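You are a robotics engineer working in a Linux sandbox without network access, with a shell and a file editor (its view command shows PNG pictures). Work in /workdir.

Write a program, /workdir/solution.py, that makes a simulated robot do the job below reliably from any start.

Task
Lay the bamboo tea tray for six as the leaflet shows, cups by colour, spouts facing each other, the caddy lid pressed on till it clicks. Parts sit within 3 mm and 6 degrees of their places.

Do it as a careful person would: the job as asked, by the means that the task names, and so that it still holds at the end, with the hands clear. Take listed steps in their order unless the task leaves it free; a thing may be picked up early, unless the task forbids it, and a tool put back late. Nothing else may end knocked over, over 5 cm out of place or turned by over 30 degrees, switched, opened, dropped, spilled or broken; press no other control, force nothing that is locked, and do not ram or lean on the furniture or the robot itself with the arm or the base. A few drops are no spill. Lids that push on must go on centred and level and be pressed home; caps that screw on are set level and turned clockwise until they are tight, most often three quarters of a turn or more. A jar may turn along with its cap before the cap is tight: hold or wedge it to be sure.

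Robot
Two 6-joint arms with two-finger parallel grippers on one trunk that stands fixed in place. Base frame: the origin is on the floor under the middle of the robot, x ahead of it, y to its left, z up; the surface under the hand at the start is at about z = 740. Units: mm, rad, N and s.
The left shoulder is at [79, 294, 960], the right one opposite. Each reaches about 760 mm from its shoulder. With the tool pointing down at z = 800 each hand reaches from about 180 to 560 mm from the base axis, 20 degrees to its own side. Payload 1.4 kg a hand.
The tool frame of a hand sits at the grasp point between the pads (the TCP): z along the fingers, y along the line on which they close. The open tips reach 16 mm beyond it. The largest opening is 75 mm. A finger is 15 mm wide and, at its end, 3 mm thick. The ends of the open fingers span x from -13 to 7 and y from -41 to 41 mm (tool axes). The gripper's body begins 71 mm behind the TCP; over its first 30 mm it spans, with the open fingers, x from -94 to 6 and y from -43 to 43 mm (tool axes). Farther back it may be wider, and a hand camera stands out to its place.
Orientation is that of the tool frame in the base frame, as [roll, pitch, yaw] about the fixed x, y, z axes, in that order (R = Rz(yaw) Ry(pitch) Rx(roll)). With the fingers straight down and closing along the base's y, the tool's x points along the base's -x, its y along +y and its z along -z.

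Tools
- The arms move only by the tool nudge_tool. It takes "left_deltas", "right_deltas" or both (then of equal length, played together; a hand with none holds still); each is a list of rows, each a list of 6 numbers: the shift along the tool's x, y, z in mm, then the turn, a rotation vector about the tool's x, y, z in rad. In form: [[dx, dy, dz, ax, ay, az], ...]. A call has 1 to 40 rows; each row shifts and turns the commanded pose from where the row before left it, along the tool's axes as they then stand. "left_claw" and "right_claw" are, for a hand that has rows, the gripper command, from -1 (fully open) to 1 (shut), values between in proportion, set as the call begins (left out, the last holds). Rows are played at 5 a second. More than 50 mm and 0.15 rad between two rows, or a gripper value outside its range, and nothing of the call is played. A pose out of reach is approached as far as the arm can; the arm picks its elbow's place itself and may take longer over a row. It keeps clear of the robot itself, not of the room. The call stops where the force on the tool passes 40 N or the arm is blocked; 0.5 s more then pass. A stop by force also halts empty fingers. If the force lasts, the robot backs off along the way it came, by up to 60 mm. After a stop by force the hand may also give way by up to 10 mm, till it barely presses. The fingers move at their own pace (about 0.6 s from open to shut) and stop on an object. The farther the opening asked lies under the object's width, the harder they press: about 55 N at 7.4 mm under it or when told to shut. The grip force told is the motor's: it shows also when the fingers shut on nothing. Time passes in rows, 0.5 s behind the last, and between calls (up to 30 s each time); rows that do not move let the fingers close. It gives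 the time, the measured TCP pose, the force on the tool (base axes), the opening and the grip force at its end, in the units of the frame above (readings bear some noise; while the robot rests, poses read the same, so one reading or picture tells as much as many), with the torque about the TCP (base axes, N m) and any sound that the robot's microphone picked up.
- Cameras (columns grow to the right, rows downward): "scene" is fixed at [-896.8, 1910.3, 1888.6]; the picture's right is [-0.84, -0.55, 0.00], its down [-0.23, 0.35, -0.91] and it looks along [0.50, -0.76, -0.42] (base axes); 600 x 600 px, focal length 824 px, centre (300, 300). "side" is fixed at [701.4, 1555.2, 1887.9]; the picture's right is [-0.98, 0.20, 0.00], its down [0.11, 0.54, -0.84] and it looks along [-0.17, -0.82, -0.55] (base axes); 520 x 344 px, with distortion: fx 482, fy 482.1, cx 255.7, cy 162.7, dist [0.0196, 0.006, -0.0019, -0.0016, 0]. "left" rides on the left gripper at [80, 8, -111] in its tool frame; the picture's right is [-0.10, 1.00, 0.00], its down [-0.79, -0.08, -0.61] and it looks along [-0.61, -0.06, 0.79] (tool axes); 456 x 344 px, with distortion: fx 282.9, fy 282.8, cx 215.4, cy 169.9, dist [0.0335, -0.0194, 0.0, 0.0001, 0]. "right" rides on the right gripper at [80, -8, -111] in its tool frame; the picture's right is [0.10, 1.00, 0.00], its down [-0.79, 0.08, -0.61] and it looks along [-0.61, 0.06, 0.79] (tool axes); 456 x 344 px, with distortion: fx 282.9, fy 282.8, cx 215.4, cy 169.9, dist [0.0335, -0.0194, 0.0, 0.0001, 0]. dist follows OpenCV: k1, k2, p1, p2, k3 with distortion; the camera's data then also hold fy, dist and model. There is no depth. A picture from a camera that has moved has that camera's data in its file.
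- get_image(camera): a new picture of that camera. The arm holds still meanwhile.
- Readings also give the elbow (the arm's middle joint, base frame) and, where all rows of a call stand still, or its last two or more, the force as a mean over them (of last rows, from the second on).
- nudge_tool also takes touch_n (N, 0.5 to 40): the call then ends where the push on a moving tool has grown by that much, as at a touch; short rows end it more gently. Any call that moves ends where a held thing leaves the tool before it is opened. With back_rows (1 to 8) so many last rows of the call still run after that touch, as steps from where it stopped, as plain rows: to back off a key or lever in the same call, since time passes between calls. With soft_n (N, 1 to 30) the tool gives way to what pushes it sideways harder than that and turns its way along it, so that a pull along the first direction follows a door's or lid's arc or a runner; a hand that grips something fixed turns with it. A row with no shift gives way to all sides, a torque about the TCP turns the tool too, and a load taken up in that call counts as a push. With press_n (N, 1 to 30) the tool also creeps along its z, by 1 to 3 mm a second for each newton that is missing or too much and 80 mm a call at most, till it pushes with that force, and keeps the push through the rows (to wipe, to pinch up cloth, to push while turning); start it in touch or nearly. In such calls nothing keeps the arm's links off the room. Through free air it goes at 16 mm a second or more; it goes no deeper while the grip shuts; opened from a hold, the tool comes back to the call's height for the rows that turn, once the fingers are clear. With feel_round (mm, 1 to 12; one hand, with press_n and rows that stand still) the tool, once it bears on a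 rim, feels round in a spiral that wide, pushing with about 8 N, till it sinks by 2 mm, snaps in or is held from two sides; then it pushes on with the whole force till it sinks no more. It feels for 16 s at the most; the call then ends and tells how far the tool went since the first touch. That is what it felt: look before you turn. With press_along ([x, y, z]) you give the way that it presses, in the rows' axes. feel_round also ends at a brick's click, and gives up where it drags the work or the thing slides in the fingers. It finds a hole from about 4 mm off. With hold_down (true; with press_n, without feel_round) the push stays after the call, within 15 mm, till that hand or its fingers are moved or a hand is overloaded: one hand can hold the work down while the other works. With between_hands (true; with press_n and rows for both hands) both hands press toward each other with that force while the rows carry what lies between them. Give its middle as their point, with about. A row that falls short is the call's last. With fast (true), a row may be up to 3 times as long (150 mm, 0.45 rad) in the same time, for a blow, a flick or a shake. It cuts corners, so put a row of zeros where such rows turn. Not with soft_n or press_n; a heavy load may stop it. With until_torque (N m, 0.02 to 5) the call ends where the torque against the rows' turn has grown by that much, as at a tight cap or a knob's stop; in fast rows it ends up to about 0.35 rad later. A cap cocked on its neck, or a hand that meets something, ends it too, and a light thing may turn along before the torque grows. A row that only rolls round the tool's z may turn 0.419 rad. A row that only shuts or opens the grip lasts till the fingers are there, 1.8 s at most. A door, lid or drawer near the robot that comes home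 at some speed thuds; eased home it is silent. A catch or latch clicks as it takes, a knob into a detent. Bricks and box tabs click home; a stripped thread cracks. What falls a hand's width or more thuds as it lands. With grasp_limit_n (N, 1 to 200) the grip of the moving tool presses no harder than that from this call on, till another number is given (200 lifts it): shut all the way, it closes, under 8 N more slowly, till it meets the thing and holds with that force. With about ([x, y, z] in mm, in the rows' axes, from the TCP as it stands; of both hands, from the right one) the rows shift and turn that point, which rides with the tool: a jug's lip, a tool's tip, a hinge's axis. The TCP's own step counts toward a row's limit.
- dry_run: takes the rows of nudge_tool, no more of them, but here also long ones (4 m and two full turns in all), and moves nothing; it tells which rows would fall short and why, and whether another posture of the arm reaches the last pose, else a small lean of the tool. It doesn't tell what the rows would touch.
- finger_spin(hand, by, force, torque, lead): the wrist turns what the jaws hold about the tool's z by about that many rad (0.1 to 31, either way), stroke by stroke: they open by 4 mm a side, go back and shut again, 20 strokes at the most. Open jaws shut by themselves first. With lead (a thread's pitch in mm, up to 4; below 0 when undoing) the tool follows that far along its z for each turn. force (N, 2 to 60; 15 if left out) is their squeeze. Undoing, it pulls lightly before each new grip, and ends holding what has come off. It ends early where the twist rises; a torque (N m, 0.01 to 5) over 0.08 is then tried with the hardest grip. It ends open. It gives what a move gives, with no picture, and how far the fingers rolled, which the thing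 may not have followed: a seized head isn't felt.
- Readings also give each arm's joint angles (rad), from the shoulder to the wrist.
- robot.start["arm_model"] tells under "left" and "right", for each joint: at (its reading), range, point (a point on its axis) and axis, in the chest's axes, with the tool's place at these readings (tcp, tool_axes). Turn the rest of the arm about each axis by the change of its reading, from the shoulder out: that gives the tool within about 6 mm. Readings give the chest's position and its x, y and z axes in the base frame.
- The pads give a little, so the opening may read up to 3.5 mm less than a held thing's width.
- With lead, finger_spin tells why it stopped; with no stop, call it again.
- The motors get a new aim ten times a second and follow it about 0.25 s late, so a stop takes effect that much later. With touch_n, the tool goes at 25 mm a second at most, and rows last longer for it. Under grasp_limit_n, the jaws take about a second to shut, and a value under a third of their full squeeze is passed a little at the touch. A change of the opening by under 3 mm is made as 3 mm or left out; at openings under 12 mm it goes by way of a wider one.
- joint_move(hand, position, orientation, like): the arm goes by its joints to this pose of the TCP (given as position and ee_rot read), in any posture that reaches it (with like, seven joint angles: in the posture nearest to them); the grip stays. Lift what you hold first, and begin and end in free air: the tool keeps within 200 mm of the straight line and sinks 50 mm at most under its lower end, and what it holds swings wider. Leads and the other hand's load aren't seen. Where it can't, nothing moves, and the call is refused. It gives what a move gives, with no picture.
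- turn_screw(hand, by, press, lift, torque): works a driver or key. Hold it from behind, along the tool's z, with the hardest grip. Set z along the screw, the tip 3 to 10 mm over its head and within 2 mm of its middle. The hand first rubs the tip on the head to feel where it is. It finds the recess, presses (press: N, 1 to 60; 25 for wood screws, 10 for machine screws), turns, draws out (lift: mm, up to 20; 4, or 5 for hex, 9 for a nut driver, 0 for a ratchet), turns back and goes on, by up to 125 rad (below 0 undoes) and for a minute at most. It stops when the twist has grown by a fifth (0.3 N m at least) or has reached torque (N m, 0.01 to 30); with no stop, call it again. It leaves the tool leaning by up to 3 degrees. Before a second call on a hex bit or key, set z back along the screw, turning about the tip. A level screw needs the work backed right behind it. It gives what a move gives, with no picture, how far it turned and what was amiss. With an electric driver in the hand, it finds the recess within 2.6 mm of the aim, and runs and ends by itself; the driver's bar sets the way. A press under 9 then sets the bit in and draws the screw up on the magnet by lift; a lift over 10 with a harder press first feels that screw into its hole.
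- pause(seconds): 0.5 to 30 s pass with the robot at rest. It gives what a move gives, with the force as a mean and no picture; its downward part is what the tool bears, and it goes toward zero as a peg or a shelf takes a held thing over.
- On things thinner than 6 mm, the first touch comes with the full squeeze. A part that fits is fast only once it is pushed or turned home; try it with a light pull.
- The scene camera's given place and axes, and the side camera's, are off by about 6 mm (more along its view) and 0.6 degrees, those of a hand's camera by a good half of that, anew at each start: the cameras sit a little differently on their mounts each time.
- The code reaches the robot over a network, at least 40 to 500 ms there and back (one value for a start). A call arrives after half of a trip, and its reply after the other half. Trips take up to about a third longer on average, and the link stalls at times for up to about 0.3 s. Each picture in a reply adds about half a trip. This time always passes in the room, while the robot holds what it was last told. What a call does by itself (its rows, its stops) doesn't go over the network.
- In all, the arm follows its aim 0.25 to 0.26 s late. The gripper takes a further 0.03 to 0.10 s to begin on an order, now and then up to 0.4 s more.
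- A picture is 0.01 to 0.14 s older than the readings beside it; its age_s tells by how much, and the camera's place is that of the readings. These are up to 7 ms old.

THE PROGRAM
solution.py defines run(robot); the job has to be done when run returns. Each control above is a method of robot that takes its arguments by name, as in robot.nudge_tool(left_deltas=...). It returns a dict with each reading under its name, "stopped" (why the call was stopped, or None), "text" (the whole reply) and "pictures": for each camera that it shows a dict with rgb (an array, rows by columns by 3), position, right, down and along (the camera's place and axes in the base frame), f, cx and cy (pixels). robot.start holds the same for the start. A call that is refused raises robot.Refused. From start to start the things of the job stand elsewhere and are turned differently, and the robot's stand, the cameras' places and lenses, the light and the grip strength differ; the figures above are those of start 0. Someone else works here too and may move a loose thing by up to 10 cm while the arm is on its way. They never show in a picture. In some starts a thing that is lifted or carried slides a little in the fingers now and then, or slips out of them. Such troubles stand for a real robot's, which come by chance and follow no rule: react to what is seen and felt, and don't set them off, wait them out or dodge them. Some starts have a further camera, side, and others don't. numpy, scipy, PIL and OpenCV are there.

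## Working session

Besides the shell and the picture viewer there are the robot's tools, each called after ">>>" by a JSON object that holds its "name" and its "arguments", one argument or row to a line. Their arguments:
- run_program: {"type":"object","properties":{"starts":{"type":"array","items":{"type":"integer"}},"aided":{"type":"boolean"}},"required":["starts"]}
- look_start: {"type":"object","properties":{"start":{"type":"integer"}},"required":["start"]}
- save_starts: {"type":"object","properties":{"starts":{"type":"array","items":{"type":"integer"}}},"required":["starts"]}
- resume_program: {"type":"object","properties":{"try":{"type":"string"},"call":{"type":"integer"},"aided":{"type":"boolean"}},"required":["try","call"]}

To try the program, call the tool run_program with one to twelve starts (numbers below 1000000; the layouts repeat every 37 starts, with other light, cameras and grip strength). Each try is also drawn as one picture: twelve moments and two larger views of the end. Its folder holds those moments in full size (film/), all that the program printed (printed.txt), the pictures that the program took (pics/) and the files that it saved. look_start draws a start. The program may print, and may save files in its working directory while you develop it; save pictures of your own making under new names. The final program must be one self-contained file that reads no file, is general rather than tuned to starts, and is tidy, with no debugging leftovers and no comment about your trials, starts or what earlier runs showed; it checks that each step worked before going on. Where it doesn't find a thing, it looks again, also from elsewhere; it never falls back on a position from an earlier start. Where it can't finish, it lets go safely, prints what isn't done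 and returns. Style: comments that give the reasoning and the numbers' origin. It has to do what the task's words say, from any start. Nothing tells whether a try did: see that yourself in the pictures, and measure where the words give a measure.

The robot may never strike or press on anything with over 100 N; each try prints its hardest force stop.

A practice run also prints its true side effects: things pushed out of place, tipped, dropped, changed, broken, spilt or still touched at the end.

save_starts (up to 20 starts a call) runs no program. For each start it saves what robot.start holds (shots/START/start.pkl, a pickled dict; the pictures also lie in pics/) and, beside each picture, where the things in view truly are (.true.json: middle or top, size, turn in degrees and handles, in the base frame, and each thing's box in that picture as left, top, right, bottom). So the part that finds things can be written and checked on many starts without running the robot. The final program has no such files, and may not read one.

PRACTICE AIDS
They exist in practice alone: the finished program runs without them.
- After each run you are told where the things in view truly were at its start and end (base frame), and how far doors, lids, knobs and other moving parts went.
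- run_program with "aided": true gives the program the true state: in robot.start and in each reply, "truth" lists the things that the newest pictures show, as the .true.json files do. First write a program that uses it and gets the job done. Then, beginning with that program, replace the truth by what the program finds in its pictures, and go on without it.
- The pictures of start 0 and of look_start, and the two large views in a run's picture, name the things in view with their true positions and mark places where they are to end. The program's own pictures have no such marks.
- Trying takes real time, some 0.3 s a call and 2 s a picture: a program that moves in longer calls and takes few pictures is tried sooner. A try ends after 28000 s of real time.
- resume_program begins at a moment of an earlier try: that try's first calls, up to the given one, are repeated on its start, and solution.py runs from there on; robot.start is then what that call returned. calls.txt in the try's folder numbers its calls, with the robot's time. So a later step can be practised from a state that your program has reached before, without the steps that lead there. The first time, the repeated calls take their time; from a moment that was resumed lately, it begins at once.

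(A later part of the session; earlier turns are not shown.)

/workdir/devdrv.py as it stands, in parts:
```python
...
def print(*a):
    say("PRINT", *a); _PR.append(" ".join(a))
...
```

View /workdir/v/a.png

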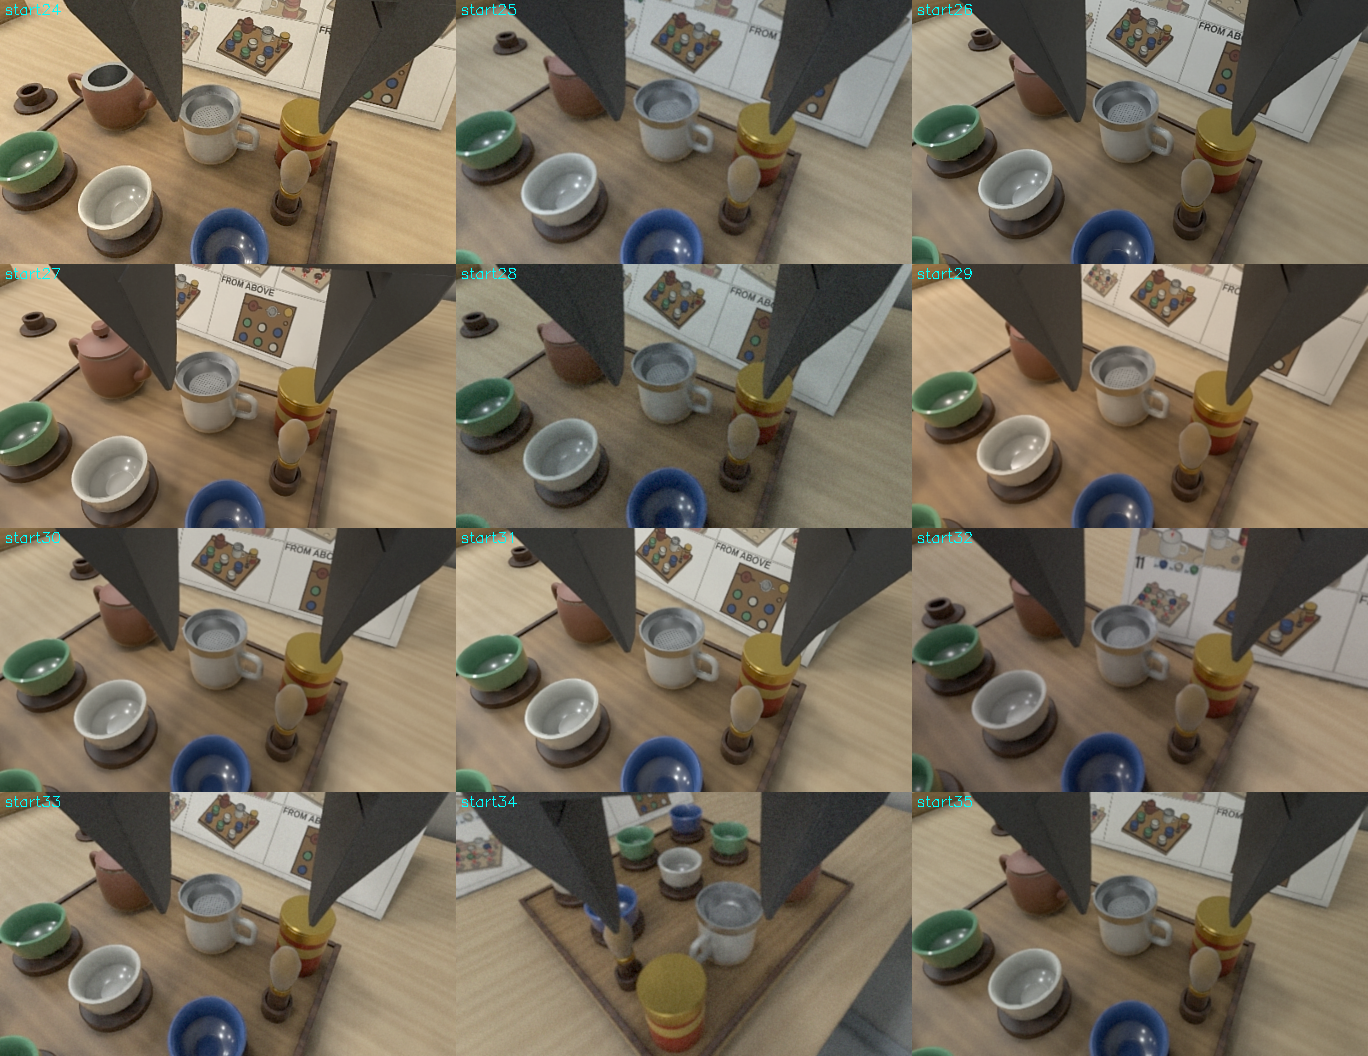

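```bash
cd /workdir && rm -f v/a.png && python3 - <<'EOF'
import cv2,glob,os,numpy as np,json
F=sorted(glob.glob('runs/040_start24/pics/*.png'),key=lambda s:int(os.path.basename(s).split('_')[0]))
print(len(F),[os.path.basename(f)[:-4] for f in F[18:70]])
ims=[]
for f in F[20:68:2]:
    im=np.ascontiguousarray(cv2.imread(f)[::-1,::-1][80:,70:410]);im=(255*(im/255)**.75).astype('u1');im=cv2.resize(im,None,fx=.68,fy=.68,interpolation=cv2.INTER_AREA);cv2.putText(im,os.path.basename(f)[:-4],(4,14),0,.5,(255,255,0),1);ims.append(im)
cv2.imwrite('v/a.png',np.vstack([np.hstack(ims[i:i+6]) for i in range(0,len(ims),6)]))
EOF
```

```text
242 ['038_right', '040_right', '043_right', '045_right', '048_right', '050_right', '054_left', '065_left', '068_left', '070_left', '073_left', '075_left', '082_left', '086_left', '088_left', '099_left', '101_left', '104_left', '106_left', '116_left', '120_left', '131_left', '134_left', '146_left', '150_left', '162_left', '165_left', '167_left', '170_left', '172_left', '184_left', '187_left', '189_left', '192_left', '194_left', '205_left', '208_left', '210_left', '212_left', '215_left', '227_left', '231_left', '242_left', '247_left', '256_left', '260_right', '268_right', '270_right', '273_right', '283_right', '286_right', '289_right']
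```

View /workdir/v/a.png

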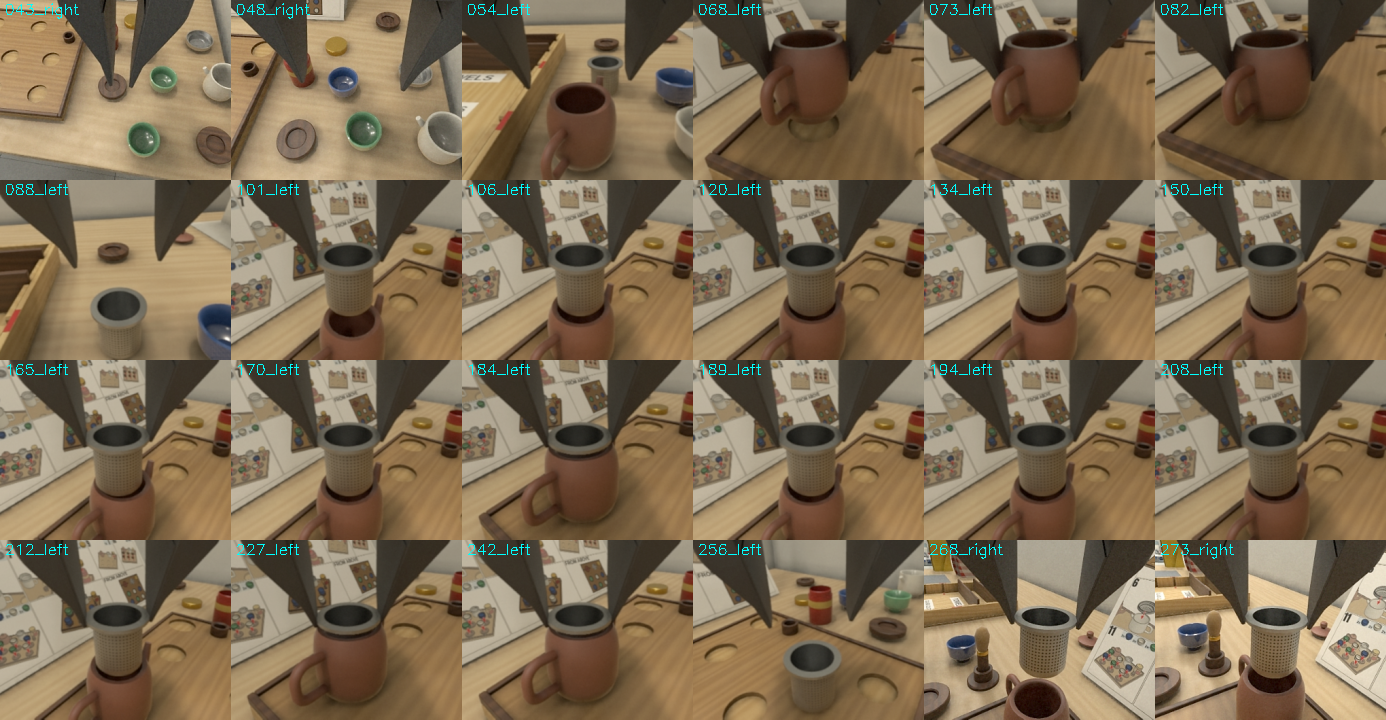

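```bash
cd /workdir && md5sum solution.py final_v1.py && wc -l solution.py && ls src && ls
```

```text
e22f6f16a8cc5a0d365a709b41269006  solution.py
e22f6f16a8cc5a0d365a709b41269006  final_v1.py
2564 solution.py
10_geometry.py
20_arm.py
30_shapes.py
35_parts.py
40_seeing.py
50_calibrating.py
55_finding.py
60_room.py
65_planning.py
70_watching.py
80_handling.py
90_job.py
__pycache__
a18.py
base.py
build.sh
bundle.py
c0.pkl
c1.py
c2.py
c3.py
c4.py
c5.py
c6.py
cal.pkl
chk.py
d1.pkl
d2.pkl
d3.pkl
d4.pkl
d5.pkl
d6.pkl
d7.pkl
devdrv.py
dv.py
e1.py
e2.py
e3.py
e4.py
e5.py
e6.py
e7.py
e8.py
e9.py
ev.py
ex16.py
ex18.py
ex27.py
ex28.py
ex29.py
ex33.py
ex35.py
ex36.py
f1.py
f10.py
f2.py
f3.py
f4.py
f5.py
f6.py
f7.py
f8.py
f9.py
final_v1.py
found.pkl
found0.pkl
found1.pkl
g1.py
g10.py
g2.py
g3.py
g4.py
g5.py
g6.py
g7.py
g8.py
g9.py
h10.py
h11.py
h12.py
h13.py
h14.py
h15.py
h2.py
h2_0.pkl
h2_1.pkl
h3.py
h4.py
h5.py
h6.py
h7.py
h8.py
h9.py
hs.py
i1.py
i10.py
i2.py
i3.py
i4.py
i5.py
i6.py
i7.py
i8.py
i9.py
j1.py
kin.py
layouts.pkl
lf.py
lib.py
mklay.py
mksnap.py
mont.py
o0.txt
o1.txt
o2.txt
old_35.py
ortho.py
p1.py
p10.py
p11.py
p12.py
p2.py
p3.py
p4.py
p5.py
p6.py
p7.py
p8.py
p9.py
pics
plansim.py
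rep.py
runs
seg.sh
shapes.pkl
shapes0.py
shots
sm.sh
sm2.sh
smoke.py
snap.py
solution.py
src
src_ctx10
src_ctx11
src_ctx12
src_ctx13
src_ctx14
src_ctx3
src_ctx4
src_ctx5
src_ctx6
src_ctx8
src_ctx9
src_drag
start0
t1.py
t10.py
t11.py
t12.py
t2.py
t3.py
t4.py
t5.py
t6.py
t7.py
t8.py
t9.py
tr.py
u1.py
u10.py
u11.py
u12.py
u13.py
u14.py
u2.py
u3.py
u4.py
u5.py
u6.py
u7.py
u8.py
u9.py
v
w1.py
w10.py
w11.py
w12.py
w13.py
w14.py
w15.py
w16.py
w17.py
w2.py
w3.py
w4.py
w5.py
w6.py
w7.py
w8.py
w9.py
x0.pkl
x1.py
x2.py
x3.py
x4.py
x5.py
x6.py
x7.py
x8.py
x9.py
y1.py
y2.py
y3.py
y4.py
z1.py
z2.py
z3.py
z4.py
z5.py
z6.py
z7.py
```

```bash
cd /workdir && wc -l src/* && cat src/80_handling.py
```

```text
   126 src/10_geometry.py
   275 src/20_arm.py
   230 src/30_shapes.py
    66 src/35_parts.py
   247 src/40_seeing.py
   114 src/50_calibrating.py
   307 src/55_finding.py
   150 src/60_room.py
   258 src/65_planning.py
   307 src/70_watching.py
   271 src/80_handling.py
   213 src/90_job.py
  2564 total
# ---------------------------------------------------------------------------
# Handling: taking a part, setting it down or into its seat, pressing the caddy's lid home.
# ---------------------------------------------------------------------------

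SQUEEZE = 35  # N; ample for the heaviest part, and still gentle to the thin ones
OVERSHOOT = 2.0  # a part is lowered this much too far, which the soft arm turns into under 1 N
GENTLY, FIRMLY = 4.0, 11.0  # strides of lowering: to feel a touch, and to overcome the joints' or a seat's friction
HOP_HEIGHT = 4.5  # over a seat's mouth; the arm scatters by 1.2 mm in height
NEAR_ENOUGH = 2.1  # the task's 3 mm, less what a picture may err by and a part may shift as it is let go
FINGERTIPS = np.array([2.0, 0.0, 16.6])


class Seat:
    """Where a part belongs: a place on the tray, or a height in the part of the seat `under` it.

    The part goes in by `depth` and has `play` to each side."""

    def __init__(self, tray, name, place, depth, play, under=None, yaw=0.0):
        self.tray, self.name, self.rest, self.under = tray, name, upright(place, yaw), under
        self.depth, self.play = depth, play
        self.part, self.tries = None, 0

    def base(self):
        return self.under and self.under.part

    def nominal(self):
        return (self.under.nominal() if self.under else self.tray.pose()) @ self.rest

    def pose(self):
        return self.base().pose() @ self.rest if self.base() else self.nominal()

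    def askew(self, part):
        """By how much a part with a spout is turned from its direction."""
        return abs(yaw_of(inverse(self.nominal()) @ part.pose())) if part.shape.tubes else 0.0

    def takes(self, part, leniency=1.0):
        """Whether the part is down in this seat, within the task's 3 mm and 6 degrees."""
        there, place = part.pose(), self.pose()
        errors = [flat_distance(there, place) / 2.8, flat_distance(there, self.nominal()) / 2.7, lean_of(there) / 0.11,
                  abs(there[2, 3] - place[2, 3]) / min(self.depth / 2, 3.5), self.askew(part) / 0.09]
        return part.name == self.name and not part.hand and max(errors) < leniency

    def blocked_by(self, part):
        """Whether this part lies in the seat or too close to it."""
        place, columns = self.pose(), part.shape.columns(part.pose())
        apart = np.hypot(*(columns[:, :2] - place[:2, 3]).T) - columns[:, 3] - KINDS[self.name].shape.radius
        return bool(((apart < 12) & (columns[:, 2] > place[2, 3])).any())

    def aim(self, misses, heading):
        """How far off the seat's middle, as the pictures show it, to aim the part's foot.

        At first toward the leaflet's place, so that errors don't add up in a stack, but 1.1 mm clear of the rim.
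        After `misses`, at which the part met the rim, it is where the part is likeliest to enter:
        pictures err more along the camera's heading than across it."""
        if not misses:
            back = (self.nominal() - self.pose())[:3, 3] * [1, 1, 0]
            return back * np.clip((self.play - 1.1) / (np.linalg.norm(back) + 1e-9), 0, 1)
        errors = np.mgrid[-3:3.1:0.3, -3:3.1:0.3, :1].reshape(3, -1).T
        places = errors @ rot([0, 0, heading]).T

        def enters(offset, blur):
            return 1 / (1 + np.exp((np.hypot(*(places - offset).T[:2]) - self.play) / blur))

        odds = (1 + ((errors / [0.7, 0.4, 1]) ** 2).sum(1) / 4) ** -3
        for miss in misses:
            odds *= 1.02 - enters(miss, 0.15)
        return max(places, key=lambda place: odds @ enters(place, 0.3))


class Handler(Watcher):
    """Moves single parts, and checks each step by feel or by sight."""

    def give_up(self, arm, part, reason):
        """A part in doubt is looked at closely, or else set down and taken anew."""
        self.room.mishaps.append((arm, arm.tool(), FAILED))
        part.doubted = True
        raise Trouble(reason)

    @contextlib.contextmanager
    def then_rising(self, arm):
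        """However the work down there ends, the hand goes straight up from it, slowly at first."""
        try:
            yield
        finally:
            start = arm.aim()
            top = raised(arm, start, start[2, 3] + HOVER)
            self.went(arm, arm.steer([arm.reading_for(blend(start, top, share))
                                      for share in (0.05, 0.14, 0.3, 0.52, 0.78, 0.95, 1)]))

    def home_in(self, arm, point, place):
        """Bring a point of the tool frame to a place in free air, as the readings tell it."""
        for _ in range(4):
            self.went(arm, arm.hop(point, place))
            if np.linalg.norm((apply(arm.tool(), point) - place) / [1.5, 1.5, 4]) < 1:
                break

    def lower(self, arm, point, level, stride=GENTLY):
        """Lower a point of the tool frame to a level for as long as it follows; returns its height over that.

        The force readings are too rough to tell a touch. The command gets at most
        `stride` ahead of the point instead, which presses with a third of a newton for each mm."""
        stride *= max(1, flat_distance(arm.tool(), pose(arm.base)) / 480) ** 2  # a stretched arm is softer
        height, lag = apply(arm.tool(), point)[2] - level, 0.0
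        while height > 0.8 and lag < 0.68 * stride:
            drop = min(stride - lag, max(0.75 * height, min(height, 3)))
            self.went(arm, arm.step(point, -drop))
            sunk = height - (apply(arm.tool(), point)[2] - level)
            height, lag = height - sunk, drop - sunk + lag * (sunk < 0.7 * drop)
        return height

    def pick(self, part, move):
        arm, kind, planned = move.arm, KINDS[part.name], part.pose()
        pads = (kind.tips + 5) * UP
        self.travel(arm, raised(arm, move.grasp, move.grasp[2, 3] + hover_for(kind)), opening_for(kind))
        self.check(arm, part)
        shift = apply(part.pose(), pads) - apply(planned, pads)
        if np.linalg.norm(shift) > 6 or (part.shape.tubes and abs(yaw_of(inverse(planned) @ part.pose())) > 0.12):
            raise Trouble("the " + part.name + " has been moved")
        grasp = shifted(move.grasp, shift)
        clear = part.shape.columns(part.pose())[:, 2].max() + 3 - apply(grasp, FINGERTIPS)[2]
        with self.then_rising(arm):
            self.home_in(arm, ORIGIN, grasp[:3, 3] + clear * UP)
            if self.lower(arm, ORIGIN, grasp[2, 3], FIRMLY) > 4:
                self.give_up(arm, part, "a finger has met something")
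            arm.grip(0, grasp_limit_n=SQUEEZE)
            if abs(arm.width - kind.width) > 6:
                arm.grip(opening_for(kind))
                self.give_up(arm, part, "the fingers have missed the " + part.name)
            # Shutting has centred the part between the pads and laid it along them.
            tool, there = arm.tool(), part.pose()
            across, axis, middle = tool[:3, 1], there[:3, 2], apply(there, pads)
            there = about(middle, (axis @ across) * np.cross(across, axis)) @ there
            part.move(shifted(there, ((tool[:3, 3] - middle) @ across) * across), IN_HAND, hand=arm)
            arm.holds, part.false_alarms = part, 0
            # Lying down, it may have shown the spout's direction wrongly; it is stood up and looked at first.
            part.doubted = bool(part.shape.tubes) and lean_of(there) > FALLEN
            for either in self.arms:
                either.clicked = False

    def approach(self, arm, tool, height):
        """Glide to a height above this pose, unless the way the part now sits in the fingers rules it out."""
        part, above = arm.holds, shifted(tool, height * UP)
        columns = obstacles(self.room, part, part.pose(tool), with_tubes=False)
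        if (not arm.reaches(tool, -0.04) or not arm.reaches(above, -0.04)
                or self.room.clearance(arm, shifted(tool, 2 * UP), arm.width, columns, low=True) < 0):
            raise Trouble("the " + part.name + " has shifted in the fingers")
        self.went(arm, arm.glide(above, 15))

    def let_go(self, arm):
        part, arm.holds = arm.holds, None
        self.room.settle(part, part.pose(), LET_GO)
        arm.grip(min(OPENING, arm.width + 12))

    def verify(self, arm, part, place, play):
        """Look whether a part stands at its place, and put it in doubt if not.

        One picture hardly tells how far off a slim part is, so the test is whether
        it shows the part at the place about as well as in the pose that fits best."""
        picture = self.look(arm, part)
        scene = [thing for thing in self.room.things if thing is not part]
        lean = 0.005 * part.shape.height / part.shape.radius
        spread = (play / 2, play / 2, 0.8, lean, lean, 0.03)
        standing = Thing(part.name, part.shape, upright(place, yaw_of(part.pose())), spread)
        fit([picture], [standing], [standing.error], (6,) + FINE, scene)
        part.doubted = borne_out([picture], standing, scene) < max(PRESENT, 0.8 * borne_out([picture], part, scene))
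        if not part.doubted:
            self.room.settle(part, standing.pose(), SEEN)

    def set_down(self, part, move):
        """Set the held part down on a free spot; by feel alone if it isn't clear how it sits in the fingers."""
        arm = move.arm
        self.travel(arm, shifted(holding(part, move.spot, move.heading, move.lean), APPROACH * UP))
        self.look(arm)
        if self.room.tray.doubted:
            raise Trouble("the tray is not where it was")
        tool, doubt = holding(part, move.spot, move.heading, move.lean), 20 * part.doubted
        self.approach(arm, tool, APPROACH + doubt)
        with self.then_rising(arm):
            if self.lower(arm, ORIGIN, tool[2, 3] + 3 + doubt, FIRMLY) > 4:
                self.give_up(arm, part, "something is in the way of the " + part.name)
            self.lower(arm, ORIGIN, tool[2, 3] - OVERSHOOT)
            self.let_go(arm)
        if move.lean or doubt or part.shape.tubes:
            part.doubted = True
        else:
            self.verify(arm, part, [*part.pose()[:2, 3], move.spot[2, 3]], 6)
            there = part.pose()
            part.doubted |= abs(there[2, 3] - move.spot[2, 3]) > 3
            self.room.settle(part, upright([*there[:2, 3], move.spot[2, 3]], yaw_of(there)), SEEN)

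    def line_up(self, arm, seat, heading, aim):
        """Hop until a picture shows the held part straight and just over the seat's mouth."""
        part, held_up = arm.holds, 0
        for attempt in range(12):
            mouth, patience = shifted(seat.pose(), aim + seat.depth * UP), 1 + attempt / 8
            height = part.pose()[2, 3] - mouth[2, 3]
            straight = max(lean_of(part.pose()) / 0.025, seat.askew(part) / 0.035) < patience
            held_up = held_up + 1 if attempt and height > HOP_HEIGHT + 7 else 0
            if held_up == 2:
                self.lost += [(name, mouth[:3, 3]) for name in self.missing()]
                raise Trouble("something is in the way of the " + part.name)
            centred = flat_distance(part.pose(), mouth) < max(0.6, 0.45 * seat.play) + 0.1 * (attempt - 1)
            if attempt and straight and centred and not held_up:
                break
            if part.shape.tubes:
                heading = yaw_of(seat.nominal()) + heading_of(grip_on(part))
            if not straight or height > APPROACH:
                self.approach(arm, holding(part, shifted(seat.pose(), aim), heading), seat.depth + APPROACH)
                self.check(arm, base=seat.base())
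            self.went(arm, arm.hop(arm.foot(), seat.pose()[:3, 3] + aim + (seat.depth + HOP_HEIGHT) * UP))
            self.check(arm, base=seat.base())

    def insert(self, part, move, seat):
        """Lower the held part into its seat and let go; where it meets the rim, it is lifted and aimed anew."""
        arm, misses, drifts = move.arm, [], [ORIGIN]  # a stretched arm drifts aside on the way down, alike each time
        down = min(0.62 * seat.depth, 12)  # the fingertips may meet the rim before the part is all the way in
        spared = np.clip(seat.depth - 7.5, -OVERSHOOT, 2)  # a part that is well inside needn't be lowered all the way
        self.travel(arm, shifted(holding(part, seat.pose(), move.heading), (seat.depth + APPROACH) * UP))
        self.check(arm, base=seat.base())
        with self.then_rising(arm):
            for attempt in range(8):
                self.line_up(arm, seat, move.heading, seat.aim(misses, move.heading) - np.mean(drifts, axis=0))
                level, lined_up = seat.pose()[2, 3] + spared, (part.pose() - seat.pose())[:3, 3]
                if down < self.lower(arm, arm.foot(), level) + spared < seat.depth - 0.7:
                    self.lower(arm, arm.foot(), level, FIRMLY)  # it has begun to enter, and only rubs
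                self.check(arm, base=seat.base())
                offset = (part.pose() - seat.pose())[:3, 3]
                near = flat_distance(part.pose(), seat.nominal()) < NEAR_ENOUGH + 0.06 * attempt
                if arm.clicked or (offset[2] < down and near and seat.askew(part) < 0.06):
                    self.let_go(arm)
                    break
                # A foot that the rim has swung aside no longer tells where it came down.
                if lean_of(part.pose()) * (KINDS[part.name].tips + 5) < 2:
                    if down < offset[2] < seat.depth + 1.5:  # any higher, and it was only the joints' friction
                        misses.append(offset)
                    if not down < offset[2] < seat.depth - 0.7:  # there the seat's mouth has pushed it aside
                        drifts.append((offset - lined_up) * [1, 1, 0])
                self.went(arm, arm.step(arm.foot(), seat.depth + 10 - offset[2]))
            else:
                self.give_up(arm, part, "the " + part.name + " does not go into its seat")
        self.verify(arm, part, seat.pose()[:3, 3], seat.play)
        part.doubted |= not seat.takes(part)

    def press(self, seat):
        """Push on the lid's middle with the shut fingertips, step by step harder; True if it has clicked."""
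        lid = seat.part
        costs = {arm: grasp_costs(self.room, arm, lid, lid.pose()) for arm in self.arms}
        move = cheapest(best_move(arm, lid, cost, cost, lid.pose()) for arm, cost in costs.items())
        arm = move.arm

        def top(height):
            return apply(lid.pose(), lid.shape.height * UP) + height * UP

        self.travel(arm, pose(top(30), move.grasp[:3, :3]) @ pose(-FINGERTIPS), 0)
        self.check(arm, lid)
        with self.then_rising(arm):
            self.home_in(arm, FINGERTIPS, top(6))
            self.lower(arm, FINGERTIPS, top(-3)[2])
            for force in range(4, 33, 4):  # push fits take up to 30 N
                # The catch may take early, even while the lid is set on; a firm push after that brings it home.
                home = force >= 16 and any(either.clicked for either in self.arms)
                completed = arm.push(FINGERTIPS, force)
                if home or not completed:
                    break
            if completed:
                arm.push(FINGERTIPS, force / 2)
                arm.push(FINGERTIPS, 0)
        lid.doubted = not any(either.clicked for either in self.arms)
        return not lid.doubted
```

```bash
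cd /workdir && ls runs | tail -5 && ls runs/*040* | head -30
```

```text
040_start31
040_start32
040_start33
040_start34
040_start35
runs/040_start24:
calls.txt
film
film.png
pics
printed.txt
solution.py

runs/040_start25:
calls.txt
film
film.png
pics
printed.txt
solution.py

runs/040_start26:
calls.txt
film
film.png
pics
printed.txt
solution.py

runs/040_start27:
calls.txt
film
film.png
pics
printed.txt
```

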